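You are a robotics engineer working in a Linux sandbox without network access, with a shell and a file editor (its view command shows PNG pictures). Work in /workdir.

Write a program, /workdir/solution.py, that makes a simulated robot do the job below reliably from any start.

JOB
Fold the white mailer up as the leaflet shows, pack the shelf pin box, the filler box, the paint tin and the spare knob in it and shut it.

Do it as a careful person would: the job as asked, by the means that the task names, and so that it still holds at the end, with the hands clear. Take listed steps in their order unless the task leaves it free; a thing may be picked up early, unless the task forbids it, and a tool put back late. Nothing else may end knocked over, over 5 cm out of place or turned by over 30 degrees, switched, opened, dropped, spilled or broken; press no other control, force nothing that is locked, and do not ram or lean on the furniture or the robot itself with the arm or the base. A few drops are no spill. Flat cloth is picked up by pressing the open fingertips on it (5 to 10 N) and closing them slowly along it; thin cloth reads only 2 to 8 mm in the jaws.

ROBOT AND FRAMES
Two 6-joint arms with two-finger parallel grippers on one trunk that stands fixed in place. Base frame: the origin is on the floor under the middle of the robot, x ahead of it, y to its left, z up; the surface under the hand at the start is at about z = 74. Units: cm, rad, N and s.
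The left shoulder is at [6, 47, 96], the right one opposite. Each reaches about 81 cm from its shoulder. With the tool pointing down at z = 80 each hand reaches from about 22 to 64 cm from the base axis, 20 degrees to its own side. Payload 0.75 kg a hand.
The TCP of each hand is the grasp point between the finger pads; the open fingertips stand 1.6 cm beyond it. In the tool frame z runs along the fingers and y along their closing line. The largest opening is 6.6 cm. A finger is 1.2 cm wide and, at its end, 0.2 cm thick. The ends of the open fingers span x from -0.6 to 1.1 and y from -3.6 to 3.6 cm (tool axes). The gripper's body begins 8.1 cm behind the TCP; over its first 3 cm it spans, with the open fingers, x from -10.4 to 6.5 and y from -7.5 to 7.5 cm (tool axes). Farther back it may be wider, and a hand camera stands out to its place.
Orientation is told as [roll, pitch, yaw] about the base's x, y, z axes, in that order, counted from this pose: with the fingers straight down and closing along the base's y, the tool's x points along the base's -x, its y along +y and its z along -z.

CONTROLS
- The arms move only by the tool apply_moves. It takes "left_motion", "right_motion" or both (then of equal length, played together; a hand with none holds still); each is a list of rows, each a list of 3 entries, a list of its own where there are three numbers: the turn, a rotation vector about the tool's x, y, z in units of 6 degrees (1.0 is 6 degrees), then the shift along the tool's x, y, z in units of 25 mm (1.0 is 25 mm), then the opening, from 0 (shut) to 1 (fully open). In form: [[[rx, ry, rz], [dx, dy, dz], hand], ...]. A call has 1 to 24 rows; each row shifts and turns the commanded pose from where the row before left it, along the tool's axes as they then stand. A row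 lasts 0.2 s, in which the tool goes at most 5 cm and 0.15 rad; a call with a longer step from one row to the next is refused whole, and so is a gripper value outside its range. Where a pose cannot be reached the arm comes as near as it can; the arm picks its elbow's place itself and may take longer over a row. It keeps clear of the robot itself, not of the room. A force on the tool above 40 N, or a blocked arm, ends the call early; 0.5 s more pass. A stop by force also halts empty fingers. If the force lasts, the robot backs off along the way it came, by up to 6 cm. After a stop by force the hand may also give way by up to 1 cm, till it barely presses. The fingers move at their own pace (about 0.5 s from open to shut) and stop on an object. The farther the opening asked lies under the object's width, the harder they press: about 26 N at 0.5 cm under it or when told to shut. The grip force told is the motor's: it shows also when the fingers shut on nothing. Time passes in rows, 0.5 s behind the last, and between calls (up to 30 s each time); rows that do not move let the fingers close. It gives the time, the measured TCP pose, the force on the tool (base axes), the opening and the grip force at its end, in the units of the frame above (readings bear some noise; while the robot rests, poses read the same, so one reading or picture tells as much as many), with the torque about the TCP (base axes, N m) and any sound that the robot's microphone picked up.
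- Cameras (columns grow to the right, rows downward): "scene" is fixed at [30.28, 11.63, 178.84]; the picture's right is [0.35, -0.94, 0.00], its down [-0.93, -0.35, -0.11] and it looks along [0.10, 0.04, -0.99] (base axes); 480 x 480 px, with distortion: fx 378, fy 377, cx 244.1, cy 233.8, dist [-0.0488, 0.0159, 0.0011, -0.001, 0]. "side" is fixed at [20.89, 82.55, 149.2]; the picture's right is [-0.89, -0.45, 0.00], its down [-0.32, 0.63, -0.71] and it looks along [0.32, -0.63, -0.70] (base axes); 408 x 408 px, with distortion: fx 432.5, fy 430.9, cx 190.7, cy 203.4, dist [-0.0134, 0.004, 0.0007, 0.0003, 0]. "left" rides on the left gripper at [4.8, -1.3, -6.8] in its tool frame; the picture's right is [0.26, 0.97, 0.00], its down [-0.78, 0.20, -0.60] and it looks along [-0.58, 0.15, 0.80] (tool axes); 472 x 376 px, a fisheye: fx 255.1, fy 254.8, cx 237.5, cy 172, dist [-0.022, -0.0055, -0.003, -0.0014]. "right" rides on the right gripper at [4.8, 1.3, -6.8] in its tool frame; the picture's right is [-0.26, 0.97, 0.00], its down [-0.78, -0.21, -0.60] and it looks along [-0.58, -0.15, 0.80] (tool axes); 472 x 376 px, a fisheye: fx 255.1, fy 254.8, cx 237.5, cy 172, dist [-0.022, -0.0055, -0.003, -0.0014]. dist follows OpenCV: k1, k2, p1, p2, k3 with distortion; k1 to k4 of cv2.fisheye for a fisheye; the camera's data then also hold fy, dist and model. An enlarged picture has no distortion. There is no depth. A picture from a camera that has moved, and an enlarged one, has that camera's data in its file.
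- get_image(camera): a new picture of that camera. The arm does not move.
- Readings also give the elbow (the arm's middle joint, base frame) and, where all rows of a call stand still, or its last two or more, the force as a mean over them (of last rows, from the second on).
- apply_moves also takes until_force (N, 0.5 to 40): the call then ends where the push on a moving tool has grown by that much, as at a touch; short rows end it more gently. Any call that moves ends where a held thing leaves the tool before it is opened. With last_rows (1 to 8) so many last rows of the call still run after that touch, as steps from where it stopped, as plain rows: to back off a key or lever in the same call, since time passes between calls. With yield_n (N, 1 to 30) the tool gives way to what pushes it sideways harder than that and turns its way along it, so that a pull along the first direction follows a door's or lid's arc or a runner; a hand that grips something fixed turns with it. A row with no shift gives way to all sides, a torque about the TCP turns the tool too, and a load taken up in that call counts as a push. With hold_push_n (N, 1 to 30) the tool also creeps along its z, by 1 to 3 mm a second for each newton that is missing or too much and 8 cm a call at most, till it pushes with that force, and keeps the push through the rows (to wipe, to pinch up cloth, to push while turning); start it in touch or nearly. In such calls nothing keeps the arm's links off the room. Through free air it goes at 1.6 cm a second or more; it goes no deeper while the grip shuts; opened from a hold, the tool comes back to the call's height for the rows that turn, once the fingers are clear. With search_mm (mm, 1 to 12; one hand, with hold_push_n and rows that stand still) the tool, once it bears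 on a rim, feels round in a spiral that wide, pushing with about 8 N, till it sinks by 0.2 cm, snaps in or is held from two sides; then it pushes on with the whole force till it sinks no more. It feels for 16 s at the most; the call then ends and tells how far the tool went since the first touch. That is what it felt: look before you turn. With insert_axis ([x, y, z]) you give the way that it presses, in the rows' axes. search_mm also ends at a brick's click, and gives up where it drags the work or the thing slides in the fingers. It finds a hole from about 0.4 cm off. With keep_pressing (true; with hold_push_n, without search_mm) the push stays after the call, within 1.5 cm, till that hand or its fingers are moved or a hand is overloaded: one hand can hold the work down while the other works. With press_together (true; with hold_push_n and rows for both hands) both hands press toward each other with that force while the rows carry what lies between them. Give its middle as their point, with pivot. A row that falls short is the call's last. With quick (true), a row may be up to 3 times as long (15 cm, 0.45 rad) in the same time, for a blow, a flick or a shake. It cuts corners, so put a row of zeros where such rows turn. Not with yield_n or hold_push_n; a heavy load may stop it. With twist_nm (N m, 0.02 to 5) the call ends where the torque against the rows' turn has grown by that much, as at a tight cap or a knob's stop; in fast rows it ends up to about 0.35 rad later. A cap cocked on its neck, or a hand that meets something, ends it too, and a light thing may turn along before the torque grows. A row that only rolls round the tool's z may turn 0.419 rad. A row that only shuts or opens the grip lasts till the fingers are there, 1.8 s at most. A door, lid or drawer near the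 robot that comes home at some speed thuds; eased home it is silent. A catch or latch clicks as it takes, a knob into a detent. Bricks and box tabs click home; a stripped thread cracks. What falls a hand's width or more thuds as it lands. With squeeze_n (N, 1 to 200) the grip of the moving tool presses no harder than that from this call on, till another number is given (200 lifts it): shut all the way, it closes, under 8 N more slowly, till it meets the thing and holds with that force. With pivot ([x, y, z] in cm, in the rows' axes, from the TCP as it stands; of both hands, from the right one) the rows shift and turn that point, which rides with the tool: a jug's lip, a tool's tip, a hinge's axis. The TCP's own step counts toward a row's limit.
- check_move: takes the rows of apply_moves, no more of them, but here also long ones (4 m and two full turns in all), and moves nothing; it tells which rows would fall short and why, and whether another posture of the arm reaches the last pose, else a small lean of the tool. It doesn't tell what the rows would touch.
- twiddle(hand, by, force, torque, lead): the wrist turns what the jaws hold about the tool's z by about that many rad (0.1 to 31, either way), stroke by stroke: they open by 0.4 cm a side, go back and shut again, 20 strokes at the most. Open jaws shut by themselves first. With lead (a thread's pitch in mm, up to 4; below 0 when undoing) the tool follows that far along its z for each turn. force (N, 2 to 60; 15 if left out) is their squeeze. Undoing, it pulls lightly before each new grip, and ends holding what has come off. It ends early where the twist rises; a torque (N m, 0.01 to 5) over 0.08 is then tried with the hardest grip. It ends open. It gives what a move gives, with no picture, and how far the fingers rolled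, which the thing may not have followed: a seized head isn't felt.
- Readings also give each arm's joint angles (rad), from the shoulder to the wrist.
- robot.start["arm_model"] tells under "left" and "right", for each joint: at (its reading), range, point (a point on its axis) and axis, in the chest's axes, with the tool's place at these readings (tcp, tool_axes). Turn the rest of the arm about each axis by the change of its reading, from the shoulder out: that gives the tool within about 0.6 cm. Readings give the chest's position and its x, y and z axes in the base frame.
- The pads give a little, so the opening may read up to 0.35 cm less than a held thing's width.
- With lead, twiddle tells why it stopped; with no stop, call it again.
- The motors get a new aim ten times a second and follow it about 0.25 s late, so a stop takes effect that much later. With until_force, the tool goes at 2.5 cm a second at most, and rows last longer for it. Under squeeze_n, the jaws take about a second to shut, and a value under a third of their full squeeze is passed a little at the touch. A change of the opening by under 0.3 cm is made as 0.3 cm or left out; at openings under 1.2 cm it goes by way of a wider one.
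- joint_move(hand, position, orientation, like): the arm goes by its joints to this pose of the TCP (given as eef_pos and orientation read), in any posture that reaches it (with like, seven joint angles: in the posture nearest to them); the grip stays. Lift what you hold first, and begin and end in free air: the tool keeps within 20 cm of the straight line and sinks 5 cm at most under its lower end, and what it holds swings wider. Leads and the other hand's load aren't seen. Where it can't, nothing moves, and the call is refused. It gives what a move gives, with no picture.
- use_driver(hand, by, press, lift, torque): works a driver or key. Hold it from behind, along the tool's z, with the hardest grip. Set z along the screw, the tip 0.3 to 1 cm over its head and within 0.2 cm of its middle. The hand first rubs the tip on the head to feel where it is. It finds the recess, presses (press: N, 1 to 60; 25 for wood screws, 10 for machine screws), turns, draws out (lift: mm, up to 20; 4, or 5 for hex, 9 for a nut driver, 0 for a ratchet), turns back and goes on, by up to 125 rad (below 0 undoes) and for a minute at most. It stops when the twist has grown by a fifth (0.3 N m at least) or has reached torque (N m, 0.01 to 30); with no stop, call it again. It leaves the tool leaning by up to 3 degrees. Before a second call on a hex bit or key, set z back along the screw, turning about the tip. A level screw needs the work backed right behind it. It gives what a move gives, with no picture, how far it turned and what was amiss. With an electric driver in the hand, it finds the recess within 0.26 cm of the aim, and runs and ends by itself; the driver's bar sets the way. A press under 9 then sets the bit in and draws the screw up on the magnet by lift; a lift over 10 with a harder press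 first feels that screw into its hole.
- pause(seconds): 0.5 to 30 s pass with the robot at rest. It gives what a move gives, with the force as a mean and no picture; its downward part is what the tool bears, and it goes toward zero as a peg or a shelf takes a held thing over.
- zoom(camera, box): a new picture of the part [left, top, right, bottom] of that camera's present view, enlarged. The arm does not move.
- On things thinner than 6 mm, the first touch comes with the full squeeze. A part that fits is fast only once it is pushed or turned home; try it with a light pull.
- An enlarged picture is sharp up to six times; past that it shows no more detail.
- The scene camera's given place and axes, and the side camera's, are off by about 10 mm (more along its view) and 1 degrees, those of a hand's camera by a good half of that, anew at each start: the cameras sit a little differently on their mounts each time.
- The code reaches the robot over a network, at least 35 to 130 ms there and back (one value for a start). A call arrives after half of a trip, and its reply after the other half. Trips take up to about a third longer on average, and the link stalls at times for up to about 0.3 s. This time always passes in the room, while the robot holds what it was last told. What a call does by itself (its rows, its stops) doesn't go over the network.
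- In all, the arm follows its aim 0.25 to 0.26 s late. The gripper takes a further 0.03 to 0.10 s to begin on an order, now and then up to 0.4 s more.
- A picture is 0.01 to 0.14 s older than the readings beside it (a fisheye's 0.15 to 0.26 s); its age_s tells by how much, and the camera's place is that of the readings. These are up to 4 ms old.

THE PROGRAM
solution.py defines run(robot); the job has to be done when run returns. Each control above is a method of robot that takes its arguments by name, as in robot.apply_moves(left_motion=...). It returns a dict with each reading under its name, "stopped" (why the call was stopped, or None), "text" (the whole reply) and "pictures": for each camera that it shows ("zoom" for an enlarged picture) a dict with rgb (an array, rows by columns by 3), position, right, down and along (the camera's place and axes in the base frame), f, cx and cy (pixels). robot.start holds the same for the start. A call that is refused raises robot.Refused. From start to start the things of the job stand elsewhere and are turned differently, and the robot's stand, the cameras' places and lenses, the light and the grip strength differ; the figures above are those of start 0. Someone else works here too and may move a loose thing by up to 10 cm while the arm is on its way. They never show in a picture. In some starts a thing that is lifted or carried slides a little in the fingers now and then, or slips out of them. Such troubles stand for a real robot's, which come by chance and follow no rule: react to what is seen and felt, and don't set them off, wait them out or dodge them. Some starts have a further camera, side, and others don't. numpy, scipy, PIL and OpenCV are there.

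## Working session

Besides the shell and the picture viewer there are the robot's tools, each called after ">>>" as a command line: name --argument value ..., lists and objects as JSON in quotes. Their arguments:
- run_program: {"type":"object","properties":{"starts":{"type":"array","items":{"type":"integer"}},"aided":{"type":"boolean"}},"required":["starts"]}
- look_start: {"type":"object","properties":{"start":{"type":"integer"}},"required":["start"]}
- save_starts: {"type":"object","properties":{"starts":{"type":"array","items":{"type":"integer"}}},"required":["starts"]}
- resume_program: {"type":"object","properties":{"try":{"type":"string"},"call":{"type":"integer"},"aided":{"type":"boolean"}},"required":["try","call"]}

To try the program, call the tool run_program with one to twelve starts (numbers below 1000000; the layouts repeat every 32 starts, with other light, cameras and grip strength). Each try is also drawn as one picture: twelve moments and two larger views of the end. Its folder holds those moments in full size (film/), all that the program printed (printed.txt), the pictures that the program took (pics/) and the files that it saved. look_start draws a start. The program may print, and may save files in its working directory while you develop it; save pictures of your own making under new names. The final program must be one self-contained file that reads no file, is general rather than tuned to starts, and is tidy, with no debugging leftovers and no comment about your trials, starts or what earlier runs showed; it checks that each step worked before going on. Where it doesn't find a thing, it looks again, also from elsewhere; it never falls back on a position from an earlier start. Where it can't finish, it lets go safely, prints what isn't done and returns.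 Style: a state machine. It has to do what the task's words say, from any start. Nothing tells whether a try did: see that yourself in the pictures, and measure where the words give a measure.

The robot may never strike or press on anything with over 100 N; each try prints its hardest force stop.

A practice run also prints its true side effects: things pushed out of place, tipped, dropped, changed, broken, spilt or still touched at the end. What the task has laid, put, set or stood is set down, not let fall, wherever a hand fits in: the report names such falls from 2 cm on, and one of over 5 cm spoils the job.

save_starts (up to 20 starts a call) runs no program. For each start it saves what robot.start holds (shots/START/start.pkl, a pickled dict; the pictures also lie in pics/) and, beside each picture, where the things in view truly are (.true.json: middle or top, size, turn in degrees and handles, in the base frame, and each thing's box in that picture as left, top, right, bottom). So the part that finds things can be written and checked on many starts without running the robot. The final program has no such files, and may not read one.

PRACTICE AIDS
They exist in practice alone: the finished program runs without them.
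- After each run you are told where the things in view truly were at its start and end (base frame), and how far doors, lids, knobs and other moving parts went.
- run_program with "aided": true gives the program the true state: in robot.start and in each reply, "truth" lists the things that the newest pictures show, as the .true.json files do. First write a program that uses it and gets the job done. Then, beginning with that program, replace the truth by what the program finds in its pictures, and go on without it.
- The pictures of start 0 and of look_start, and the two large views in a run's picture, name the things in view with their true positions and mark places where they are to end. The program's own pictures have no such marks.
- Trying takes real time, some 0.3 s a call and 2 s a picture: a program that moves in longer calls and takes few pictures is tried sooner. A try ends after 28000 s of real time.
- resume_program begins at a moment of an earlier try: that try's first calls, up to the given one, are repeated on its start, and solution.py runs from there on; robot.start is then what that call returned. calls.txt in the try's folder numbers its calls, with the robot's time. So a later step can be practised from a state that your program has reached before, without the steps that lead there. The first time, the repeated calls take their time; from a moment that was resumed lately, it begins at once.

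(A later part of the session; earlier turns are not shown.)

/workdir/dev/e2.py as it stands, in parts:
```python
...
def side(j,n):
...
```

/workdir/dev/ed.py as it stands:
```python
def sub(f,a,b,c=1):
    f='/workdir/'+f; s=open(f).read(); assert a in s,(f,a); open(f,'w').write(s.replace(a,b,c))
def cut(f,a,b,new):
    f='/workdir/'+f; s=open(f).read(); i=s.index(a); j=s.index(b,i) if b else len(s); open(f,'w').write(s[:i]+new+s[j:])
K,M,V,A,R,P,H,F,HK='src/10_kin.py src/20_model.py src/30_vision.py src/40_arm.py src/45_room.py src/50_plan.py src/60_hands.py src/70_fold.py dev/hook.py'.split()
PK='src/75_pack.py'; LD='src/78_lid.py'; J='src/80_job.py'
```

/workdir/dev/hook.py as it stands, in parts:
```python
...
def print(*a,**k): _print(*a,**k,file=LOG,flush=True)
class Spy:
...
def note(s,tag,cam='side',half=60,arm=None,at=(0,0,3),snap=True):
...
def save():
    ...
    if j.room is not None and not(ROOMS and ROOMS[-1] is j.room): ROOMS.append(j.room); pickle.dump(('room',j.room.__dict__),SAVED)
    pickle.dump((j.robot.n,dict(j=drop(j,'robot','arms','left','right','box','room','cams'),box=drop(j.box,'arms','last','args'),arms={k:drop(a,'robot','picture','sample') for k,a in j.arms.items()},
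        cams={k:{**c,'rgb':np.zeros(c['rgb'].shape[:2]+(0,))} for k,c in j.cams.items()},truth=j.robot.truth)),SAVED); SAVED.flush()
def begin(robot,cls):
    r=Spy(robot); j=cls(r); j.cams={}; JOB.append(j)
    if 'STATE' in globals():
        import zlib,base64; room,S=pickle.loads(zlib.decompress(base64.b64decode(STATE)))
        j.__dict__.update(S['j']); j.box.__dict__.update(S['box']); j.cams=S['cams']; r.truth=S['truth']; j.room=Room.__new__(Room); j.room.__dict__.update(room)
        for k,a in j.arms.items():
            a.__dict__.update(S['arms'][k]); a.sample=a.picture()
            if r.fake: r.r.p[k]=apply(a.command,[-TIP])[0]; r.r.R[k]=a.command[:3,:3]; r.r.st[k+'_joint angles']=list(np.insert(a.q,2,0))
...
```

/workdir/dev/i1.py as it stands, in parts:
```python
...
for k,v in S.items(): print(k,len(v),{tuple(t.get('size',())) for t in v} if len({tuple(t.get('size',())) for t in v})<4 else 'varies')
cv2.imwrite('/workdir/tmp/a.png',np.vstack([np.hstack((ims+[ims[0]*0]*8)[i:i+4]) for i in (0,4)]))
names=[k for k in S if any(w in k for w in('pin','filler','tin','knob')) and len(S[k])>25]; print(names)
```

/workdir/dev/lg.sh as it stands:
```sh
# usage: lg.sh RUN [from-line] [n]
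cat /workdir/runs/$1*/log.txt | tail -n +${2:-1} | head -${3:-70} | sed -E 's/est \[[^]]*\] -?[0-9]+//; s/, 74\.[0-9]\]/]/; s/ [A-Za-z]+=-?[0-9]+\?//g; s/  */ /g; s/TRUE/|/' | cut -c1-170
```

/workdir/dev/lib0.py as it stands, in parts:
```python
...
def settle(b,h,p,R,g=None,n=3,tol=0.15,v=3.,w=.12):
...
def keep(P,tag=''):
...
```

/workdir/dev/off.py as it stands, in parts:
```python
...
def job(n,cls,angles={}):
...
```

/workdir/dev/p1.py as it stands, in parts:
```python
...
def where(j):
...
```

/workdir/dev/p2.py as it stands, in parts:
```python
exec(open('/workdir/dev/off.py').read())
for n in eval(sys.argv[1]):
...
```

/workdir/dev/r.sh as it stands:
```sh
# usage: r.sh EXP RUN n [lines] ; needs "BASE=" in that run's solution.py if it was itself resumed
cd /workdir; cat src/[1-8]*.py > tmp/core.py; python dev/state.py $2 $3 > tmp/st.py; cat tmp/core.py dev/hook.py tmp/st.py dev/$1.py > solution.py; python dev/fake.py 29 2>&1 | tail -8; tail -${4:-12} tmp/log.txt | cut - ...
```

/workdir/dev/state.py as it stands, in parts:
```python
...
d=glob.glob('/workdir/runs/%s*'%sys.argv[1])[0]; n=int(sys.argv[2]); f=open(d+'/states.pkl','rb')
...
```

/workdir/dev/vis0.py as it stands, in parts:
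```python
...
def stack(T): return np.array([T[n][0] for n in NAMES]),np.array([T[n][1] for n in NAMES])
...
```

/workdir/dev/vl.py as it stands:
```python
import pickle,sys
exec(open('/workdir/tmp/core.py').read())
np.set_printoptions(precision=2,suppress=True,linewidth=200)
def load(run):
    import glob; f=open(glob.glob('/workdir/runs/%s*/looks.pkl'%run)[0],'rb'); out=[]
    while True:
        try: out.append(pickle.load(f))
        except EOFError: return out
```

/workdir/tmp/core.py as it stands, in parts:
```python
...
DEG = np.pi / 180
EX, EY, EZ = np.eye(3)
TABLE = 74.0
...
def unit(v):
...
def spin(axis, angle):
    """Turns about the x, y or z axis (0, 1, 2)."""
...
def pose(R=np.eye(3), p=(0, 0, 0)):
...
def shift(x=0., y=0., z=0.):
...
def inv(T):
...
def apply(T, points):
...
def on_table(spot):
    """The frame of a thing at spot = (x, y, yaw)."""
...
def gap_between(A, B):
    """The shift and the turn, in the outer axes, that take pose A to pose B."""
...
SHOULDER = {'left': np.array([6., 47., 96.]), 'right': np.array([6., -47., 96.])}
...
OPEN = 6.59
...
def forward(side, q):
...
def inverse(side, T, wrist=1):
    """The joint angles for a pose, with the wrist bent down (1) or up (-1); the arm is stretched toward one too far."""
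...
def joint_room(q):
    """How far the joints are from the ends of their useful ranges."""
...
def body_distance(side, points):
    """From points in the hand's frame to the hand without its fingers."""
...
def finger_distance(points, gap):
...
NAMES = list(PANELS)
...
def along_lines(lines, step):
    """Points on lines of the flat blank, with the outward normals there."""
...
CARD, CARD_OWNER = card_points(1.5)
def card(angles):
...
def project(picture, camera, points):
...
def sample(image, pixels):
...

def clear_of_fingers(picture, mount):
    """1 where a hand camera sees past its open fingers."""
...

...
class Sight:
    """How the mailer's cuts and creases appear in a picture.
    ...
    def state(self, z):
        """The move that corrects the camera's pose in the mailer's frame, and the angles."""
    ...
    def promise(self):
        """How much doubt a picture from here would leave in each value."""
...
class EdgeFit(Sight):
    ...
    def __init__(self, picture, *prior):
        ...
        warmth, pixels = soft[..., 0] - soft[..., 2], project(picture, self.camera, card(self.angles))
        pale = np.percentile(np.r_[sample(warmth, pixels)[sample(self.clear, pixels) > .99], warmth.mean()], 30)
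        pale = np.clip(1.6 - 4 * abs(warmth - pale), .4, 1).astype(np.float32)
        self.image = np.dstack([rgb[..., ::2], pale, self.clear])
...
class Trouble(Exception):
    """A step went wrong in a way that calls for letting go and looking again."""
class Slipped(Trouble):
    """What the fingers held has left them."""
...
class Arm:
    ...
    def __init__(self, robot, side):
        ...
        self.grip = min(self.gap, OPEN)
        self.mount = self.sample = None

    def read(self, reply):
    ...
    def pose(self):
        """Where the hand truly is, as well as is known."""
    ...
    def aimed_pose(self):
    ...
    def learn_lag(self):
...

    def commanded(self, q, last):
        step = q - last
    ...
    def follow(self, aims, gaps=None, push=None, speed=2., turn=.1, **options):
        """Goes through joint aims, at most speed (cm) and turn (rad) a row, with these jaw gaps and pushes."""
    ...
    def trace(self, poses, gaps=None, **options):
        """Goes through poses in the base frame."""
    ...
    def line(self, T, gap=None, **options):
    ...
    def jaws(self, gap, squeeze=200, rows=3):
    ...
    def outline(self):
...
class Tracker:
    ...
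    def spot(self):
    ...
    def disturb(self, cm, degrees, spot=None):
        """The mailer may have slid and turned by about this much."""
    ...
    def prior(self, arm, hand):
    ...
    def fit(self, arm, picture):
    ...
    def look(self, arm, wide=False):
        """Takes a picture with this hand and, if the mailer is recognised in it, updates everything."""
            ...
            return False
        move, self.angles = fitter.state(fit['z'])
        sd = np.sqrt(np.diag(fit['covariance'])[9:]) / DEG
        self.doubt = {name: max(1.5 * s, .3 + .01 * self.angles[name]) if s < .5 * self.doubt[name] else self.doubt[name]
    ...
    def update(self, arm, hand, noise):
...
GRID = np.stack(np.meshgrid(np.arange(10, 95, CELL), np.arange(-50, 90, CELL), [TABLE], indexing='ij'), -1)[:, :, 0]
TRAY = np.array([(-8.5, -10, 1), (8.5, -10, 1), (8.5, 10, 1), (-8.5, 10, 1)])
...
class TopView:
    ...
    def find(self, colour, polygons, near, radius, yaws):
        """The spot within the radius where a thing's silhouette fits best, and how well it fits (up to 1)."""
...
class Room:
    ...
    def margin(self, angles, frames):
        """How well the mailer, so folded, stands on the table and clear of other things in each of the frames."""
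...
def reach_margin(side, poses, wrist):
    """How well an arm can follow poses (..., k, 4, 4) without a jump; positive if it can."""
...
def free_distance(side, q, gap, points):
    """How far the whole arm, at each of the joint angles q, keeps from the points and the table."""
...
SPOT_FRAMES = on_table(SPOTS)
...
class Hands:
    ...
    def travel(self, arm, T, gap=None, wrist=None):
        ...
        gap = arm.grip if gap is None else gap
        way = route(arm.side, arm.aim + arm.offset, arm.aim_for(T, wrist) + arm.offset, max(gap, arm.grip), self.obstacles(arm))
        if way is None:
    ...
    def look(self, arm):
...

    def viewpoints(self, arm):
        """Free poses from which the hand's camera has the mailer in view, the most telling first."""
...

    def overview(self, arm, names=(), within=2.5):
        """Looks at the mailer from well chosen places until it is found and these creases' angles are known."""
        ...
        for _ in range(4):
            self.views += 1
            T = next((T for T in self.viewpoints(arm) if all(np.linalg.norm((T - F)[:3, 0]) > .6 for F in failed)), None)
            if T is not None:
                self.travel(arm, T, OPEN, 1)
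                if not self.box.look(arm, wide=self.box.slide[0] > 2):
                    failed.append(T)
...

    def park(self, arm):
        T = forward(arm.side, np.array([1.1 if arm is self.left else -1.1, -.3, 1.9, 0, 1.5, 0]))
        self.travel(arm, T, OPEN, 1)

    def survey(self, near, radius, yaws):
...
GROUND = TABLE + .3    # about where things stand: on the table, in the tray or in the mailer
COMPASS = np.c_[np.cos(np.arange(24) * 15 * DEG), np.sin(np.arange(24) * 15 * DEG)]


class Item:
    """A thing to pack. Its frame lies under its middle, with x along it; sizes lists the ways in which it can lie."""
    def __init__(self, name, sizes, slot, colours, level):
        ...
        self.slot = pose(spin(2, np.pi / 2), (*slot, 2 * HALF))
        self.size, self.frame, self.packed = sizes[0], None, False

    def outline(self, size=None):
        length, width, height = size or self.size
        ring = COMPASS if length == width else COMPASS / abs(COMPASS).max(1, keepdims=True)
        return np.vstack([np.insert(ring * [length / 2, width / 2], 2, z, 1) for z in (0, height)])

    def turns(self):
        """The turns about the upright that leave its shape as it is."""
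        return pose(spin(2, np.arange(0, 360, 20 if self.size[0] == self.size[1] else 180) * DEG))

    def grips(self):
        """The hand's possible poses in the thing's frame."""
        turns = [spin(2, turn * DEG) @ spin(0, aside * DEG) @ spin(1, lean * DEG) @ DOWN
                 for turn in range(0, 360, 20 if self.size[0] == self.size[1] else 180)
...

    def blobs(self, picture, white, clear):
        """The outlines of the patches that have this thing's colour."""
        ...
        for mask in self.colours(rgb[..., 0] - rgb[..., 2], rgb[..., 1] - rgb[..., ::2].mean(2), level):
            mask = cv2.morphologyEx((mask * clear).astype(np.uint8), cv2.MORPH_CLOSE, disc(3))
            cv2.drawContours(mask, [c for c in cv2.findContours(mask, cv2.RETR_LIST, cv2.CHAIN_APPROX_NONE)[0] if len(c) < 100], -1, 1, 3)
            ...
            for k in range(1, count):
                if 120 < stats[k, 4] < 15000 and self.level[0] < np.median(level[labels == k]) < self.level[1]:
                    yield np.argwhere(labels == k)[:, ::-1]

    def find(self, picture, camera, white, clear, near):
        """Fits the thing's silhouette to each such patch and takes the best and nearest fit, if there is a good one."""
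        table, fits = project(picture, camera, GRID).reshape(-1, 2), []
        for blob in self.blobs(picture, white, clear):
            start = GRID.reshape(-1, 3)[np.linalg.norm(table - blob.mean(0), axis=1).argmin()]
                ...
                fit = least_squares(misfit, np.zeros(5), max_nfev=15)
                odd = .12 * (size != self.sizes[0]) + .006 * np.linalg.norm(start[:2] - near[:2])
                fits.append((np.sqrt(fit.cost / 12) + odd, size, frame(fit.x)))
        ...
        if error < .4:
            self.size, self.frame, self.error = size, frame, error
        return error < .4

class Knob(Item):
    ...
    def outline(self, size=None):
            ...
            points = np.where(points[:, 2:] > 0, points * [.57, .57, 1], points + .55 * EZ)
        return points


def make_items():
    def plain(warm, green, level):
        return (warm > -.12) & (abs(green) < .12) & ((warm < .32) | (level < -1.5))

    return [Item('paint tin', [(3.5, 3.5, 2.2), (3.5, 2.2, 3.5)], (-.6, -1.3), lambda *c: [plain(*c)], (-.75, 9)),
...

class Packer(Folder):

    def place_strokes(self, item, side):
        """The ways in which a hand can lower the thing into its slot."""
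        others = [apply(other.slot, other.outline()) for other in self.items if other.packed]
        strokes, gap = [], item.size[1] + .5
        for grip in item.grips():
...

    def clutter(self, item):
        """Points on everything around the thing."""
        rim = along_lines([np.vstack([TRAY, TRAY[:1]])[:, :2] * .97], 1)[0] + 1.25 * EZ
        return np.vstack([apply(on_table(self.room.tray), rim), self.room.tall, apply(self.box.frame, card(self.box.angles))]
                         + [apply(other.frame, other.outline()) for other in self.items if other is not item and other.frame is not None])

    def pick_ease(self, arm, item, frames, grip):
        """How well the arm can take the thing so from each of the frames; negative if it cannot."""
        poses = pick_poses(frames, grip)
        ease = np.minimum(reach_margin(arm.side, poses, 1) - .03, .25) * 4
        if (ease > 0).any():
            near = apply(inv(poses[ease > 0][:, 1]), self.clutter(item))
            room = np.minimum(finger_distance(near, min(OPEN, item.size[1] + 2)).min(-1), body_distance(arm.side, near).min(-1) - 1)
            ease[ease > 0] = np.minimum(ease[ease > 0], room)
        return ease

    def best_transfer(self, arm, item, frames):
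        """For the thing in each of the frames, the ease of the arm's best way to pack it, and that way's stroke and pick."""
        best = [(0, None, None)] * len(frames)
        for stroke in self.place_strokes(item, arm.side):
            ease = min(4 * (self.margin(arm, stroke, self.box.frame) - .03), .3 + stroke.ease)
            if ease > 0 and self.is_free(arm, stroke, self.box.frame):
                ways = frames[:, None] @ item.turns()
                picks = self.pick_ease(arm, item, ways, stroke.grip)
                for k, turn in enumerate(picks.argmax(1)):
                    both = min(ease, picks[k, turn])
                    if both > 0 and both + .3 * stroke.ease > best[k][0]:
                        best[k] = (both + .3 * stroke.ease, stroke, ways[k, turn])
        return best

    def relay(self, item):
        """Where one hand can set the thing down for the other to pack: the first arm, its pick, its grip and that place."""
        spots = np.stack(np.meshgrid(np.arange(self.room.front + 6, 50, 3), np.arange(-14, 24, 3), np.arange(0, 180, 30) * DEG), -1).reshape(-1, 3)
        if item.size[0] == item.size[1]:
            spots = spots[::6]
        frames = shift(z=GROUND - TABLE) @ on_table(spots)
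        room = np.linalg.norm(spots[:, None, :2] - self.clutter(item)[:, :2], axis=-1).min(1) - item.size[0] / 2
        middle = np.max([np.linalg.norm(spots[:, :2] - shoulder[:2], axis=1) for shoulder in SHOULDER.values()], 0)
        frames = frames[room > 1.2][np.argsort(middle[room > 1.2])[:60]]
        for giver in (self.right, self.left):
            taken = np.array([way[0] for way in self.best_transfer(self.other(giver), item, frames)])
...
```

```bash
cd /workdir; python - <<'E'
exec(open('/workdir/dev/ed.py').read())
cut(PK,'    def clutter(self',None,'''    def clutter(self, item):
        """Points on everything around the thing."""
        rim = along_lines([np.vstack([TRAY, TRAY[:1]])[:, :2] * .97], 1)[0] + 1.25 * EZ
        return np.vstack([apply(on_table(self.room.tray), rim), self.room.tall, apply(self.box.frame, card(self.box.angles)[::3])]
                         + [apply(other.frame, other.outline()[::2]) for other in self.items if other is not item and other.frame is not None])

    def best_pick(self, arm, item, frame, grip, clutter):
        """How easily the arm takes the thing so from this frame (negative: not at all), and the frame turned to suit."""
        frames = frame @ item.turns()
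        poses = pick_poses(frames, grip)
        ease = np.minimum(reach_margin(arm.side, poses, 1) - .03, .25) * 4
        if (ease > 0).any():
            near = apply(inv(poses[ease > 0, 1]), clutter[np.linalg.norm(clutter[:, :2] - frame[:2, 3], axis=1) < 24])
            room = np.minimum(finger_distance(near, item.opening), body_distance(arm.side, near) - 1).min(-1, initial=1)
            ease[ease > 0] = np.minimum(ease[ease > 0], room)
        return ease.max(), frames[ease.argmax()]

    def place_options(self, arm, item):
        frame = self.box.frame
        options = [(min(4 * (self.margin(arm, stroke, frame) - .03), .3 + stroke.ease), stroke) for stroke in self.place_strokes(item, arm.side)]
        return [(ease, stroke) for ease, stroke in options if ease > 0 and self.is_free(arm, stroke, frame)]

    def best_transfer(self, arm, item, frame, options, clutter):
        """The arm's easiest way to pack the thing from this frame: its ease, its stroke and the frame to pick from."""
        ways = [(min(ease, pick_ease), stroke, turned) for ease, stroke in options
                for pick_ease, turned in [self.best_pick(arm, item, frame, stroke.grip, clutter)]]
        return max(ways, key=lambda way: way[0] + .3 * way[1].ease * (way[0] > 0), default=(-1, None, None))

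    def best_relay(self, giver, item, options, clutter):
        """How this arm can set the thing down for the other to pack: the frame to pick from, the grip and that place."""
        spots = np.stack(np.meshgrid(np.arange(self.room.front + 6, 50, 3), np.arange(-14, 24, 3)), -1).reshape(-1, 2)
        spots = spots[np.linalg.norm(spots[:, None] - clutter[:, :2], axis=-1).min(1) > item.size[0] / 2 + 1.4]
        spots = spots[np.argsort(np.max([np.linalg.norm(spots - shoulder[:2], axis=1) for shoulder in SHOULDER.values()], 0))[:16]]
        places = [pose(spin(2, yaw * DEG), (*spot, GROUND)) for spot in spots for yaw in ((0,) if item.round else range(0, 180, 30))]
        eases = [self.best_transfer(self.other(giver), item, place, options, clutter)[0] for place in places]
        picks = [(*self.best_pick(giver, item, item.frame, grip, clutter), grip) for grip in item.grips() if abs(grip[1, 1]) > .999]
        ways = [(min(eases[k], ease, put_ease) + .5 * abs(grip[2, 2]) * (put_ease > 0), frame, grip, place)
                for k in np.argsort(eases)[-8:] if eases[k] > .05 for ease, frame, grip in picks if ease > 0
                for put_ease, place in [self.best_pick(giver, item, places[k], grip, clutter)]]
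        ease, *way = max(ways, key=lambda way: way[0], default=(-1,))
        return way if ease > 0 else None

    def spot_items(self, arm, items, near):
        """Takes a picture with this hand; gives those of the things that it shows."""
        picture = arm.picture()
        view = picture, arm.pose() @ arm.mount, arm.white, clear_of_fingers(picture, arm.mount)
        return [item for item in items if item.find(*view, near)]

    def seek(self, item):
        """Looks for a thing where it was last, in the tray, and then all round."""
        tray = self.room.tray[:2]
        last = tray if item.last is None else item.last[:2]
        for place in [last, tray, *(last + 11 * COMPASS[::4]), self.box.spot[:2], *(last + 24 * COMPASS[2::4])]:
            arm = self.right if place[1] < 6 else self.left
            poses = self.vantages(arm, np.r_[place, TABLE], 29, 34)[0]
            if len(poses):
                self.make_room(arm)
                self.travel(arm, min(poses[:25], key=lambda T: (T @ arm.mount)[2, :3] @ SIGHT), OPEN, 1)
                if item in self.spot_items(arm, [other for other in self.items if other.frame is None and not other.packed], place):
                    return
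        raise Trouble('the %s is not in sight' % item.name)

    def take(self, arm, item, frame, grip):
        """Looks at the thing from close by and picks it up; False if it has to be planned for anew."""
        self.make_room(arm)
        for _ in range(4):
            self.travel(arm, pick_poses(frame, grip)[0], OPEN, 1)
            if not self.spot_items(arm, [item], frame[:, 3]):
                item.missed.append(item.frame[:2, 3])
                item.frame = None
                return False
            aimed_at, frame = frame, min(item.frame @ item.turns(), key=lambda F: np.linalg.norm(F[:3, 0] - frame[:3, 0]))
            if np.linalg.norm(gap_between(aimed_at, frame) * [1, 1, 1, 5, 5, 5]) < 1.5:
                break
            if reach_margin(arm.side, pick_poses(frame, grip), 1) < 0:
                return False
        _, at, lifted = pick_poses(frame, grip)
        arm.trace([at @ shift(z=-3), at], item.opening, speed=1.2)
        arm.settle()
        arm.jaws(0, 10, 7)
        item.frame = None
        if not item.fits(arm.gap):
            raise Trouble('the %s is not between the fingers' % item.name)
        arm.gripping, item.width, item.offset = True, arm.gap, shift(*(inv(at) @ arm.pose())[:3, 3] * [1, 0, 1])
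        self.note('taken', arm=arm)
        arm.line(lifted)
        return True

    def put_down(self, arm, item, poses):
        """Goes down through the poses and lets go, making sure first that the thing is still held."""
        for T, speed in zip(poses[-2:], (2, 1)):
            arm.line(T @ item.offset, speed=speed)
            if not item.fits(arm.gap):
                raise Slipped('the %s has slipped out' % item.name)
            arm.settle()
        arm.gripping = False
        arm.jaws(arm.gap + .8)
        self.note('put', arm=arm)
        arm.line(shift(z=8) @ arm.aimed_pose())

    def pack(self, item):
        """Takes the thing a step nearer to its slot: finds it, packs it, hands it over or brings the mailer to suit."""
        if item.frame is None:
            return self.seek(item)
        clutter = self.clutter(item)
        options = {arm: self.place_options(arm, item) for arm in self.arms.values()}
        (ease, stroke, frame), arm = max([(self.best_transfer(arm, item, item.frame, options[arm], clutter), arm) for arm in options],
                                         key=lambda way: way[0][0])
        if ease > 0:
            if self.take(arm, item, frame, stroke.grip):
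                self.travel(arm, self.box.frame @ stroke.poses[0], 0, 1)
                self.box.disturb(.4, 1.5)
                if not self.box.look(arm):
                    self.box.disturb(3, 8)
                    self.overview(arm)
                    self.travel(arm, self.box.frame @ stroke.poses[0], 0, 1)
                self.put_down(arm, item, self.box.frame @ stroke.poses)
                item.packed = True
            return
        for arm in (self.right, self.left):
            way = self.best_relay(arm, item, options[self.other(arm)], clutter)
            if way:
                frame, grip, place = way
                if self.take(arm, item, frame, grip):
                    poses = pick_poses(place, grip)[:0:-1]
                    self.travel(arm, poses[0], 0, 1)
                    self.put_down(arm, item, poses)
                    item.frame = place
                return
        strokes = self.place_strokes(item, 'left')
        self.make_room(self.left)
        self.bring(np.where(SPOTS[..., 1] > min(self.box.spot[1] + 9, 36), self.worth([strokes]), -1),
                   lambda cell: self.possible(strokes, SPOT_FRAMES[cell], .1))
''')
sub(PK,"        self.size, self.frame, self.packed = sizes[0], None, False\n",'''        self.size, self.frame, self.packed = sizes[0], None, False
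        self.last, self.missed = None, []    # where it was seen last, and where a close look did not show it

    @property
    def round(self):
        return self.size[0] == self.size[1]

    @property
    def opening(self):
        return self.size[1] + 2.3

    def fits(self, gap):
        return abs(gap - self.size[1]) < .7
''')
s=open('/workdir/'+PK).read().replace("if self.size[0] == self.size[1] else","if self.round else"); open('/workdir/'+PK,'w').write(s)
sub(PK,"            self.size, self.frame, self.error = size, frame, error\n","            self.size, self.frame, self.last, self.error = size, frame, frame[:3, 3], error\n")
sub(PK,"odd = .12 * (size != self.sizes[0]) + .006 * np.linalg.norm(start[:2] - near[:2])","odd = (.12 * (size != self.sizes[0]) + .006 * np.linalg.norm(start[:2] - near[:2])\n                       + .15 * sum(np.linalg.norm(start[:2] - place) < 3 for place in self.missed))")
sub(PK,'''        return points


def make_items''','''        return points

    def fits(self, gap):
        return .7 < gap < 3.5


def make_items''')
sub(PK,"arm.gripping, item.width, item.offset = True, arm.gap, shift","arm.gripping, item.offset = True, shift")
cut(H,'    def viewpoints(self','    def overview(self','''    def vantages(self, arm, target, nearest, farthest):
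        """Free poses from which the hand's camera looks down on a point, and the effort of going to each."""
        self.views += 1
        rng = np.random.default_rng(self.views)
        turns = leaning(*rng.uniform([0, -180, -180], [65, 180, 180], (2000, 3)).T)
        sights = apply(arm.mount, SIGHT * rng.uniform(nearest, farthest, (len(turns), 1)))
        poses = pose(turns, target - np.einsum('nij,nj->ni', turns, sights))
        q = inverse(arm.side, poses)
        effort = np.linalg.norm((q - arm.aim) * [4, 4, 3, 1, 1.5, .7], axis=1)
        usable = np.flatnonzero((joint_room(q) > .05) & ((poses @ arm.mount)[:, 2, :3] @ SIGHT < -.55))
        usable = usable[np.argsort(effort[usable] + rng.uniform(0, 3, len(usable)))[:150]]
        usable = usable[free_distance(arm.side, q[usable], OPEN, self.obstacles(arm)) > 3 + 2 * arm.gripping][:70]
        return poses[usable], effort[usable]

    def viewpoints(self, arm):
        """Such poses for the mailer, the most telling first."""
        box, points = self.box, card(self.box.angles)
        weights = np.maximum([box.doubt.get(NAMES[i], 0) for i in CARD_OWNER], .5) ** 2
        poses, effort = self.vantages(arm, apply(box.frame, [np.average(points, 0, weights) / 2 + points.mean(0) / 2])[0], 21, 30)
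        clear = clear_of_fingers(arm.sample, arm.mount)
        left = np.array([Sight(arm.sample, clear, *box.prior(arm, inv(box.frame) @ T)).promise() for T in poses]).reshape(-1, 25)
        return poses[np.argsort(np.log(np.hypot(left[:, 9:], 1.2 * DEG)).sum(1) + .4 * np.log(left[:, 6:9]).sum(1) + .15 * effort)]

''')
sub(H,"            self.views += 1\n            T = next","            T = next")
sub(H,"                self.travel(arm, T, OPEN, 1)\n                if not self.box.look","                self.travel(arm, T, 0 if arm.gripping else OPEN, 1)\n                if not self.box.look")
sub(H,"max(gap, arm.grip), self.obstacles(arm))","max(gap, arm.gap), self.obstacles(arm),\n                    4.5 if arm.gripping else 2)")
sub(H,'''    def park(self, arm):
        T = forward(arm.side, np.array([1.1 if arm is self.left else -1.1, -.3, 1.9, 0, 1.5, 0]))
        self.travel(arm, T, OPEN, 1)
''','''    def park(self, arm, waist=1.1):
        T = forward(arm.side, np.array([waist if arm is self.left else -waist, -.3, 1.9, 0, 1.5, 0]))
        self.travel(arm, T, OPEN, 1)

    def make_room(self, arm):
        """Takes the other arm aside, if it is in the way."""
        other = self.other(arm)
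        if other.aim[0] * np.sign(SHOULDER[other.side][1]) < -.1:
            self.park(other, 0)
''')
sub(V,"def clear_of_fingers","SIGHT = unit([0, -.25, 1])    # the way in which a hand camera sees best past its fingers\n\n\ndef clear_of_fingers")
sub(V,'''        pale = np.percentile(np.r_[sample(warmth, pixels)[sample(self.clear, pixels) > .99], warmth.mean()], 30)
        pale = np.clip(1.6 - 4 * abs(warmth - pale), .4, 1)''','''        colours = np.vstack([sample(rgb, pixels)[sample(self.clear, pixels) > .99], rgb.mean((0, 1))])
        self.white = np.median(colours[np.argsort(colours[:, 0] / colours[:, 2])[:int(.6 * len(colours)) + 1]], 0)
        pale = np.clip(1.6 - 4 * abs(warmth - np.log(self.white[0] / self.white[2])), .4, 1)''')
sub(A,"        self.mount = self.sample = None\n","        self.mount = self.sample = self.white = None\n")
sub(A,"        move, self.angles = fitter.state(fit['z'])\n","        if arm.white is None:\n            arm.white = fitter.white\n        move, self.angles = fitter.state(fit['z'])\n")
sub(A,"    def commanded(self",'''    def settle(self, within=.35):
        """Makes up for what the hand, in free air, has come to rest off its aim."""
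        if np.linalg.norm(gap_between(self.pose(), self.aimed_pose())[:3]) > within:
            self.learn_lag()
            self.follow([self.aim] * 2)

    def commanded(self''')
sub(HK,"JOB=[];",'''_spot=Packer.spot_items; NP=[0]
def spot_(s,arm,items,near):
    r=s.robot
    if r.fake:
        for it in items:
            if it.frame is None: t=r.truth[it.name]; it.frame=shift(z=.4)@on_table([*t['centre'][:2],t['yaw']*DEG])
        return items
    P=arm.picture(); arm.picture=lambda:P; out=_spot(s,arm,items,near); del arm.picture; im=P['rgb'].copy(); txt=''
    pickle.dump(dict(picture=P,camera=arm.pose()@arm.mount,white=arm.white,mount=arm.mount,near=near,n=r.n,truth={k:r.truth[k] for k in r.fresh}),open('items.pkl','ab'))
    for it in items:
        t=r.truth.get(it.name)
        if it in out:
            cv2.polylines(im,[cv2.convexHull(project(P,arm.pose()@arm.mount,apply(it.frame,it.outline())).astype(np.int32))],True,(255,255,0),1)
            txt+=' | %s e%.2f %s%s'%(it.name.split()[-2],it.error,(it.frame[:3,3]-([*t['centre'][:2],t['foot_top_z'][0]] if t else 0)).round(1),' LYING'*(it.size!=it.sizes[0]))
        else: txt+=' | %s NONE'%it.name
    keep(im,'items %d'%r.n); print('  items%d%s'%(r.n,arm.side[0]),txt); save(); return out
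Packer.spot_items=spot_
JOB=[];''')
sub(HK,"'room','cams')","'room','cams','items'),items=[drop(i,'colours') for i in j.items]")
sub(HK,"        for k,a in j.arms.items():\n            a.__dict__","        for i,d in zip(j.items,S.get('items',[])): i.__dict__.update({k:v for k,v in d.items() if k!='slot'})\n        for k,a in j.arms.items():\n            a.__dict__")
sub(PK,"class Packer(Folder):\n",'''class Packer(Folder):

    def __init__(self, robot):
        super().__init__(robot)
        self.items = make_items()
''')
E
cat > dev/e5.py <<'E'
def run(robot):
    import time
    j=begin(robot,Packer)
    for a in j.arms.values():
        if a.white is None: j.make_room(a); j.overview(a)
    for it in j.items:
        for k in range(7):
            if it.packed: break
            t0=time.time(); print('pack',it.name,'t=%.0f'%j.robot.t)
            try: j.pack(it)
            except Trouble as t:
                print('TROUBLE',t); j.note('trouble'); return
        t=j.robot.truth[it.name]; print('  true in box',apply(inv(on_table(j.robot.spot())),[t['centre']])[0],t['tilt'])
    j.make_room(j.left); j.check(j.left,{'lid':0,'tuck':0},4); j.note('end'); print('t=%.0f'%j.robot.t)
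E
time sh dev/r.sh e5 052 70 20
```

```text
FAKE ok 9 calls 16.599999999999973
restored TRUE [35.5, 11.7, 74.2] 85 F=90 B=89 feL=90 beL=90? oL=90 tL=95? iL=85? feR=90 beR=90 oR=90 tR=80 iR=99
pack paint tin t=10
pack paint tin t=12
TROUBLE the paint tin is not between the fingersresume 052_start29 call 596

real	0m5.146s
user	0m5.029s
sys	0m0.314s
```

```bash
cd /workdir; python - <<'E'
exec(open('/workdir/dev/ed.py').read())
sub(HK,"    r=Spy(robot); j=cls(r);","    r=Spy(robot)\n    if r.fake: Item.fits=Knob.fits=lambda s,g:True\n    j=cls(r);")
E
time sh dev/r.sh e5 052 70 20
```

```text
FAKE ok 108 calls 136.80000000000078
restored TRUE [35.5, 11.7, 74.2] 85 F=90 B=89 feL=90 beL=90? oL=90 tL=95? iL=85? feR=90 beR=90 oR=90 tR=80 iR=99
pack paint tin t=10
pack paint tin t=12
pack paint tin t=22
  true in box [ 35.26 -10.55   1.5 ] 0
pack spare knob t=40
  true in box [ 28.81 -14.47   1.5 ] 0
pack filler box t=59
drag by front to [36. 22. 90.]
pack filler box t=66
pack filler box t=82
  true in box [ 33.81 -22.17   1.3 ] 0
pack shelf pin box t=100
pack shelf pin box t=114
  true in box [ 40.67 -18.55   1.4 ] 0
t=137resume 052_start29 call 596

real	0m22.249s
user	0m22.081s
sys	0m0.440s
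```

>>> resume_program --try "052_start29" --call 596 --aided true

```text
start 29: the program ran to its end; ended at 1286 s after 91 calls; force stops 0; side effects: none; picture: runs/053_start29/film.png
truly, at the start (base frame, cm): white mailer middle [46.4, 25.6, 74.1], turned -66.0 degrees; shelf pin box middle [46.0, -19.1, 75.4], turned 152.0 degrees; white mailer inside top [46.8, 25.8, 74.3], turned -66.0 degrees; filler box middle [39.9, -14.3, 75.3], turned -125.0 degrees; paint tin middle [51.1, -10.9, 75.5], turned 148.0 degrees; spare knob middle [44.9, -6.6, 75.5], turned 148.0 degrees; white mailer front wall middle [38.9, 22.2, 74.1], turned to 0.0 degrees (shut 90.0, open 0.0); white mailer right front ear middle [43.4, 12.3, 74.1], turned to -0.0 degrees (shut 90.0, open 0.0); white mailer right outer wall middle [51.3, 14.9, 74.1], turned to -0.0 degrees (shut 90.0, open 0.0); white mailer left front ear middle [34.5, 32.1, 74.1], turned to -0.0 degrees (shut 90.0, open 0.0); white mailer right wall top middle [52.6, 11.9, 74.1], turned to 0.0 degrees (shut 90.0, open 0.0); white mailer left outer wall middle [41.6, 36.3, 74.1], turned to -0.0 degrees (shut 90.0, open 0.0); white mailer back wall middle [54.0, 29.0, 74.1], turned to -0.0 degrees (shut 90.0, open 0.0); white mailer right inner wall middle [53.9, 9.0, 74.1], turned to 0.0 degrees (shut 90.0, open 0.0); white mailer right back ear middle [58.3, 19.1, 74.1], turned to 0.0 degrees (shut 90.0, open 0.0); shallow blue tray middle [45.4, -13.0, 74.7], turned 148.0 degrees
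truly, at the end (base frame, cm): white mailer middle [35.7, 11.5, 74.2], turned 84.0 degrees; shelf pin box middle [46.0, -19.1, 75.4], turned 152.0 degrees; white mailer inside top [35.3, 11.6, 74.3], turned 84.0 degrees; filler box middle [39.9, -14.3, 75.3], turned -125.0 degrees; paint tin middle [51.1, -10.9, 75.5], turned 148.0 degrees; spare knob middle [44.9, -6.6, 75.5], turned 148.0 degrees; shallow blue tray middle [45.4, -13.0, 74.7], turned 148.0 degrees; white mailer right lid wing middle [31.1, 21.9, 85.3], turned to 1.1 degrees (shut 90.0, open 0.0); white mailer right wall top middle [36.6, 20.0, 80.0], turned to 79.8 degrees (shut 90.0, open 0.0); white mailer tuck flap middle [29.7, 12.2, 93.0], turned to -0.0 degrees (shut 90.0, open 0.0); white mailer right back ear middle [33.6, 20.3, 77.0], turned to 89.5 degrees (shut 90.0, open 0.0); white mailer right outer wall middle [36.7, 20.3, 77.1], turned to 89.6 degrees (shut 90.0, open 0.0); white mailer left front ear middle [37.8, 2.7, 76.9], turned to 89.5 degrees (shut 90.0, open 0.0); white mailer right inner wall middle [36.6, 19.6, 77.2], turned to 99.4 degrees (shut 90.0, open 0.0); white mailer right front ear middle [39.7, 19.6, 76.9], turned to 89.5 degrees (shut 90.0, open 0.0); white mailer lid middle [30.0, 12.2, 85.2], turned to -1.1 degrees (shut 90.0, open 0.0)
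truly, parts that move: white mailer front wall turns from 90 (shut) to 0 (open) degrees: 0 at the start, 0 to 138.5 on the way, 89.3 at the end; white mailer right front ear turns from 90 (shut) to 0 (open) degrees: -0 at the start, -2.3 to 147.3 on the way, 89.5 at the end; white mailer right outer wall turns from 90 (shut) to 0 (open) degrees: -0 at the start, -0 to 90.4 on the way, 89.6 at the end; white mailer left front ear turns from 90 (shut) to 0 (open) degrees: -0 at the start, -5.2 to 164.7 on the way, 89.5 at the end; white mailer right wall top turns from 90 (shut) to 0 (open) degrees: 0 at the start, 0 to 99.2 on the way, 79.8 at the end; white mailer left outer wall turns from 90 (shut) to 0 (open) degrees: -0 at the start, -3.2 to 90.6 on the way, 89.6 at the end; white mailer back wall turns from 90 (shut) to 0 (open) degrees: -0 at the start, -0.1 to 138.6 on the way, 88.8 at the end; white mailer right inner wall turns from 90 (shut) to 0 (open) degrees: 0 at the start, 0 to 108.3 on the way, 99.4 at the end
```

```bash
cd /workdir; sh dev/lg.sh 053
```

```text
restored | [35.7, 11.5] 84 F=89 feL=90 oL=90 tL=95 iL=85 tR=80
 look4l 0.59/144 | [35.7, 11.5] 84 F=89 B=89 feR=90 beR=90 oR=90 tR=80 iR=99
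 look8r 0.58/140 | [35.7, 11.5] 84 F=89 B=89 feL=90 beL=90 oL=90 tL=95 iL=85
pack paint tin t=1108
 items10r | paint tin NONE | spare e0.10 [-0.6 0.3 -0.1] | filler e0.11 [-0.6 0. -0.1] | pin e0.14 [-0.4 0.1 -0.1]
 items12r | paint tin NONE
 items14r | paint tin NONE
 items16r | paint e0.30 [ 0.3 -1.1 -0.1]
pack paint tin t=1122
 items18r | paint tin NONE
pack paint tin t=1129
 items20r | paint tin NONE
 items22r | paint tin NONE
 items24r | paint tin NONE
 items26r | paint tin NONE
 items28r | paint e0.29 [ 0.1 -0.6 -0.1]
pack paint tin t=1145
 items30r | paint tin NONE
pack paint tin t=1153
 items32r | paint tin NONE
 items34r | paint tin NONE
 items36r | paint tin NONE
 items38r | paint tin NONE
 items40r | paint tin NONE
 items42r | paint tin NONE
 items44r | paint tin NONE
 items46r | paint tin NONE
 items49l | paint tin NONE
 items53r | paint e0.34 [ 3.9 9.4 -0.1]
pack paint tin t=1198
 items55r | paint tin NONE
pack paint tin t=1209
 items57r | paint tin NONE
 items59r | paint tin NONE
 items61r | paint tin NONE
 items65l | paint tin NONE
 items67l | paint tin NONE
 items70r | paint tin NONE
 items72r | paint tin NONE
 items74r | paint tin NONE
 items77l | paint tin NONE
 items79l | paint tin NONE
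 items81l | paint tin NONE
 items83l | paint tin NONE
 items86r | paint tin NONE
 items88r | paint tin NONE
 items90r | paint tin NONE
TROUBLE the paint tin is not in sight
 trouble@91 gap 6.60 Fz 3 | [35.7, 11.5] 84 feL=90 feR=90 beR=90 oR=90 tR=80 iR=99
```

View /workdir/runs/053_start29/m.png

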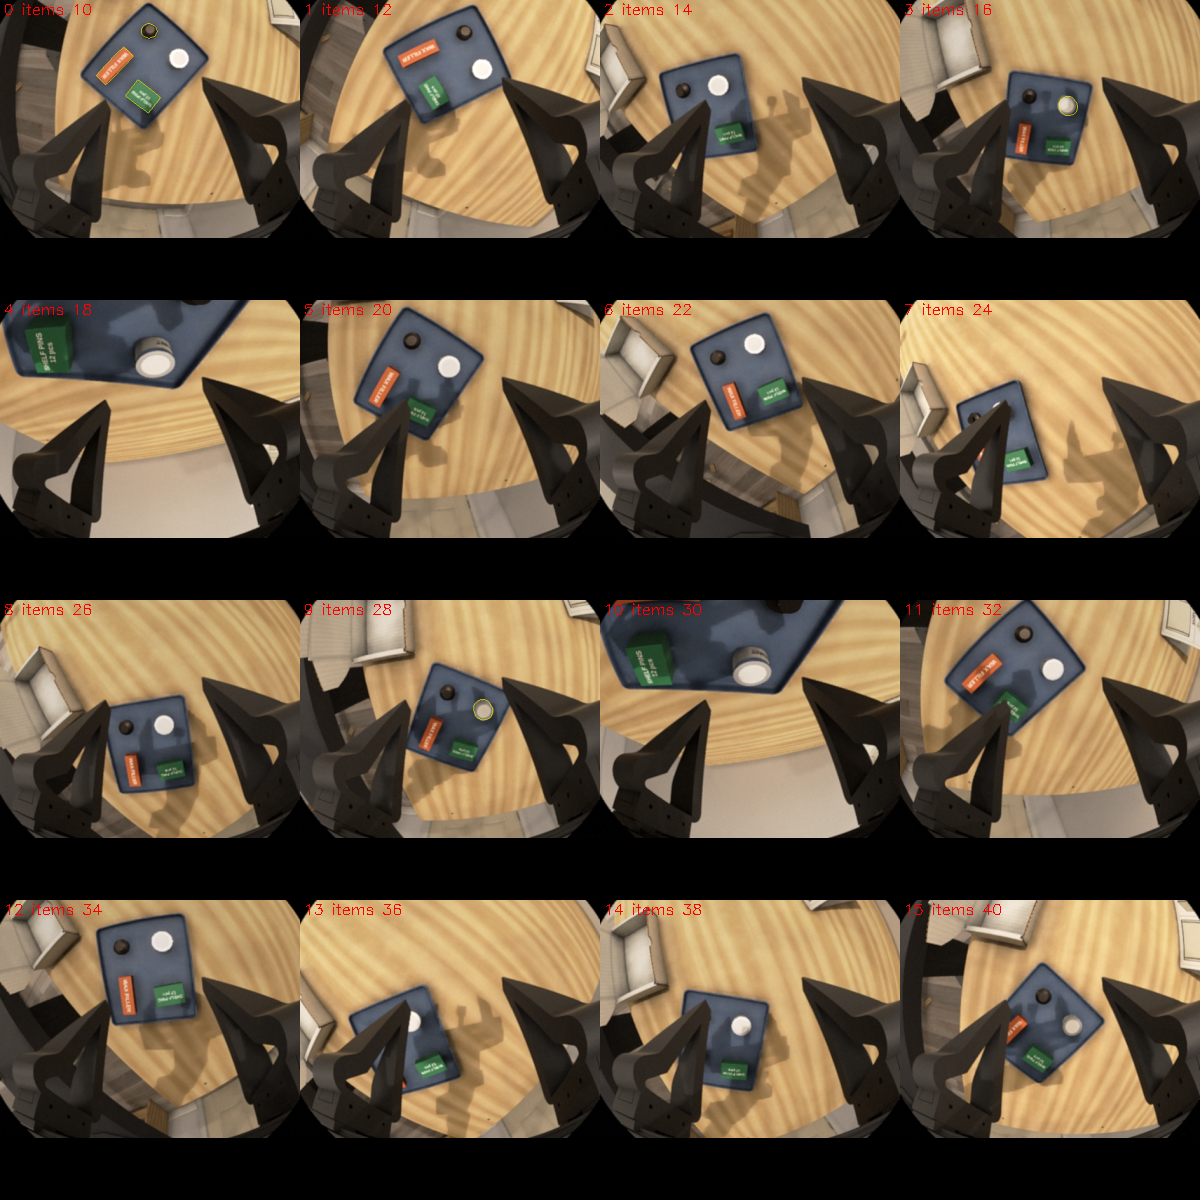

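```bash
cd /workdir; python - <<'E'
exec(open('/workdir/dev/ed.py').read())
sub(A,"        self.mount = self.sample = self.white = None\n","        self.mount = self.sample = None\n")
sub(A,"        if arm.white is None:\n            arm.white = fitter.white\n","")
sub(V,'''        colours = np.vstack([sample(rgb, pixels)[sample(self.clear, pixels) > .99], rgb.mean((0, 1))])
        self.white = np.median(colours[np.argsort(colours[:, 0] / colours[:, 2])[:int(.6 * len(colours)) + 1]], 0)
        pale = np.clip(1.6 - 4 * abs(warmth - np.log(self.white[0] / self.white[2])), .4, 1)''','''        pale = np.percentile(np.r_[sample(warmth, pixels)[sample(self.clear, pixels) > .99], warmth.mean()], 30)
        pale = np.clip(1.6 - 4 * abs(warmth - pale), .4, 1)''')
sub(PK,'''class Item:''','''def tints(picture, camera, clear, bare):
    """How warm, how green and how bright each pixel is, gauged by the wood at the bare points of the table."""
    rgb = cv2.GaussianBlur(picture['rgb'].astype(np.float32), (0, 0), 1.2)
    pixels = project(picture, camera, bare)
    wood = np.vstack([sample(rgb, pixels)[sample(clear, pixels) > .99], 200 * WOOD]) + 1
    wood = wood[wood[:, 0] > .6 * np.percentile(wood[:, 0], 80)]
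    rgb = np.log(rgb / np.median(wood[np.argsort(wood[:, 2] / wood[:, 0])[:len(wood) * 3 // 4 + 1]], 0) * WOOD + .03)
    return rgb[..., 0] - rgb[..., 2], rgb[..., 1] - rgb[..., ::2].mean(2), rgb.mean(2)


class Item:''')
sub(PK,"COMPASS =","WOOD = np.array([1.15, .97, .72])    # the table's colour in white light\nCOMPASS =")
cut(PK,"    def blobs(self","            mask = cv2.morph",'''    def blobs(self, tint, clear):
        """The pixels of each patch that has this thing's colour."""
        for mask in self.colours(*tint):
''')
sub(PK,"np.median(level[labels == k])","np.median(tint[2][labels == k])")
sub(PK,"def find(self, picture, camera, white, clear, near)","def find(self, picture, camera, clear, tint, near)")
sub(PK,"self.blobs(picture, white, clear)","self.blobs(tint, clear)")
sub(PK,'''arm.white, clear_of_fingers(picture, arm.mount)
        return [item for item in items if item.find(*view, near)]''','''clear_of_fingers(picture, arm.mount)
        tint = tints(*view, GRID[(self.room.free > 3) & (abs(GRID[..., 0] - self.room.front - 21) < 18)])
        return [item for item in items if item.find(*view, tint, near)]''')
sub(PK,"(warm > -.12) &","(warm > np.where(level > -.3, -.22, -.14)) &")
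sub(HK,"white=arm.white,","")
sub('dev/e5.py',"    for a in j.arms.values():\n        if a.white is None: j.make_room(a); j.overview(a)\n","")
E
cat src/[1-8]*.py > tmp/core.py; cat > dev/i5.py <<'E'
exec(open('/workdir/dev/off.py').read())
import glob
d=glob.glob('/workdir/runs/%s*'%sys.argv[1])[0]; f=open(d+'/items.pkl','rb'); j=job(int(d.split('start')[-1])%32,Packer); ims=[]
while True:
    try: r=pickle.load(f)
    except EOFError: break
    P=r['picture']; view=P,r['camera'],clear_of_fingers(P,r['mount']); tint=tints(*view,GRID[(j.room.free>3)&(abs(GRID[...,0]-j.room.front-21)<18)]); out='%3d'%r['n']; im=P['rgb'][...,::-1].copy()
    for it in make_items():
        t=r['truth'].get(it.name)
        vis=t and (sample(view[2],project(P,view[1],apply(on_table([*t['centre'][:2],t['yaw']*DEG]),it.outline()*1.2)))>.99).mean() or 0
        if it.find(*view,tint,r['near']):
            out+=' | %.1f e%.2f %+5.1f %+5.1f%s'%(vis,it.error,*(it.frame[:2,3]-(t['centre'][:2] if t else 0)),'S' if it.size!=it.sizes[0] else ' ')
            cv2.polylines(im,[cv2.convexHull(project(P,view[1],apply(it.frame,it.outline())).astype(np.int32))],True,(0,255,255),1)
        else: out+=' | %.1f %18s'%(vis,'')
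    if len(sys.argv)<3 or r['n'] in eval(sys.argv[2]): print(out); ims.append(im)
cv2.imwrite('/workdir/tmp/a.png',np.hstack(ims[:4]))
E
OMP_NUM_THREADS=1 python dev/i5.py 053
```

```text
 10 | 1.0 e0.20  -0.4  +0.2  | 1.0 e0.13  -0.6  +0.3  | 1.0 e0.11  -0.6  +0.0  | 1.0 e0.14  -0.4  +0.1 
 12 | 1.0 e0.21  -0.4  +0.4  | 1.0 e0.13  -0.6  +0.4  | 1.0 e0.11  -0.6  +0.1  | 1.0 e0.14  -0.3  +0.1 
 14 | 1.0 e0.20  -0.6  -0.4  | 1.0 e0.17  -0.6  -0.5  | 0.0                    | 0.9 e0.19  -0.5  -0.7 
 16 | 1.0 e0.17  +0.1  -0.7  | 1.0 e0.11  -0.0  -0.5  | 1.0 e0.17  -0.1  -0.8  | 1.0 e0.19  +0.0  -0.9 
 18 | 1.0 e0.05  +0.3  -0.6  | 0.0                    | 0.0                    | 0.9 e0.09  +0.2  -0.8 
 20 | 1.0 e0.07  -0.2  -0.3  | 1.0 e0.10  -0.3  -0.4  | 1.0 e0.16  -0.3  -0.7  | 0.6                   
 22 | 1.0 e0.23  -0.6  +0.0  | 1.0 e0.12  -0.7  -0.0  | 1.0 e0.14  -0.7  -0.3  | 1.0 e0.15  -0.5  -0.2 
 24 | 0.2                    | 0.7 e0.37  -1.1  +0.4  | 0.0                    | 0.6                   
 26 | 1.0 e0.22  -0.1  -0.5  | 1.0 e0.15  -0.1  -0.4  | 1.0 e0.19  -0.2  -0.7  | 1.0 e0.25  +0.0  -0.7 
 28 | 1.0 e0.18  +0.1  -0.6  | 1.0 e0.08  +0.1  -0.5  | 1.0 e0.16  -0.0  -0.8  | 1.0 e0.19  +0.1  -0.9 
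 30 | 1.0 e0.05  +0.3  -0.6  | 0.2                    | 0.0                    | 1.0 e0.10  +0.2  -0.8 
 32 | 1.0 e0.06  -0.1  -0.4  | 1.0 e0.10  -0.3  -0.4  | 1.0 e0.13  -0.2  -0.7  | 0.8                   
 34 | 1.0 e0.22  -0.2  -0.0  | 1.0 e0.11  -0.3  -0.1  | 1.0 e0.12  -0.3  -0.3  | 1.0 e0.11  -0.1  -0.2 
 36 | 0.4                    | 0.3                    | 0.0                    | 0.9 e0.22  -0.5  -0.9 
 38 | 1.0 e0.21  +0.0  -0.5  | 0.0                    | 0.0                    | 1.0 e0.24  +0.1  -0.7 
 40 | 1.0 e0.19  +0.1  -0.5  | 1.0 e0.09  +0.1  -0.4  | 0.4                    | 1.0 e0.21  +0.2  -0.7 
 42 | 1.0 e0.21  -0.1  -0.0  | 1.0 e0.11  -0.3  +0.1  | 1.0 e0.10  -0.3  -0.2  | 1.0 e0.16  -0.2  -0.2 
 44 | 0.4                    | 1.0 e0.18  -0.7  +0.4  | 1.0 e0.14  -0.7  +0.1  | 1.0 e0.11  -0.5  +0.1 
 46 | 0.6 e0.35  -0.6  -0.5  | 0.0 e0.38 -19.3  -6.7  | 0.7 e0.34  -0.9  -0.8  | 1.0 e0.19  -0.6  -0.5 
 49 | 0.1                    | 0.2 e0.32  +0.3  +1.1  | 0.0                    | 0.0                   
 53 | 1.0 e0.22  -0.2  -0.8  | 1.0 e0.27  -0.1  -0.6  | 0.0                    | 0.4                   
 55 | 0.3                    | 0.0                    | 0.0                    | 0.0                   
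 57 | 0.6                    | 1.0 e0.16  -0.3  -0.6  | 0.1                    | 0.4                   
 59 | 1.0 e0.23  -0.2  -0.3  | 1.0 e0.13  -0.4  -0.3  | 0.8 e0.13  -0.3  -0.4  | 1.0 e0.14  -0.1  -0.5 
 61 | 1.0 e0.20  -0.2  -0.6  | 1.0 e0.23  -0.3  -0.5  | 1.0 e0.25  -0.6  -0.8  | 0.7                   
 65 | 1.0 e0.23  +0.3  +0.4  | 1.0 e0.19  +0.4  +0.6  | 1.0 e0.28  +0.3  +0.1  | 1.0 e0.29  +0.4  +0.2 
 67 | 0.3                    | 1.0 e0.17  -0.1  +0.2  | 1.0 e0.24  -0.2  -0.2  | 0.4                   
 70 | 0.4                    | 1.0 e0.10  +0.0  -0.5  | 1.0 e0.16  +0.1  -0.8  | 1.0 e0.20  +0.3  -0.7 
 72 | 1.0 e0.20  -0.3  -0.2  | 1.0 e0.12  -0.4  -0.4  | 0.9 e0.16  -0.4  -0.5  | 1.0 e0.16  -0.1  -0.4 
 74 | 0.7 e0.34  -0.0  -0.5  | 0.8 e0.30  -0.3  -0.1  | 0.0                    | 0.9 e0.24  -0.3  -0.6 
 77 | 0.0                    | 0.0                    | 0.0                    | 0.0                   
 79 | 0.0                    | 0.0                    | 0.0                    | 0.0                   
 81 | 0.0                    | 0.0                    | 0.0                    | 0.0                   
 83 | 0.0                    | 0.0                    | 0.5                    | 0.0                   
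 86 | 0.9 e0.25  +0.1  +0.2  | 0.8 e0.14  -0.2  +0.0  | 1.0 e0.08  -0.1  -0.1  | 1.0 e0.16  +0.1  +0.0 
 88 | 1.0 e0.25  -0.7  +0.2  | 1.0 e0.21  -0.7  -0.2  | 0.7 e0.26  -0.8  +0.2  | 0.8 e0.27  -0.5  +0.1 
 90 | 0.0                    | 0.2                    | 0.1                    | 0.0                   
```

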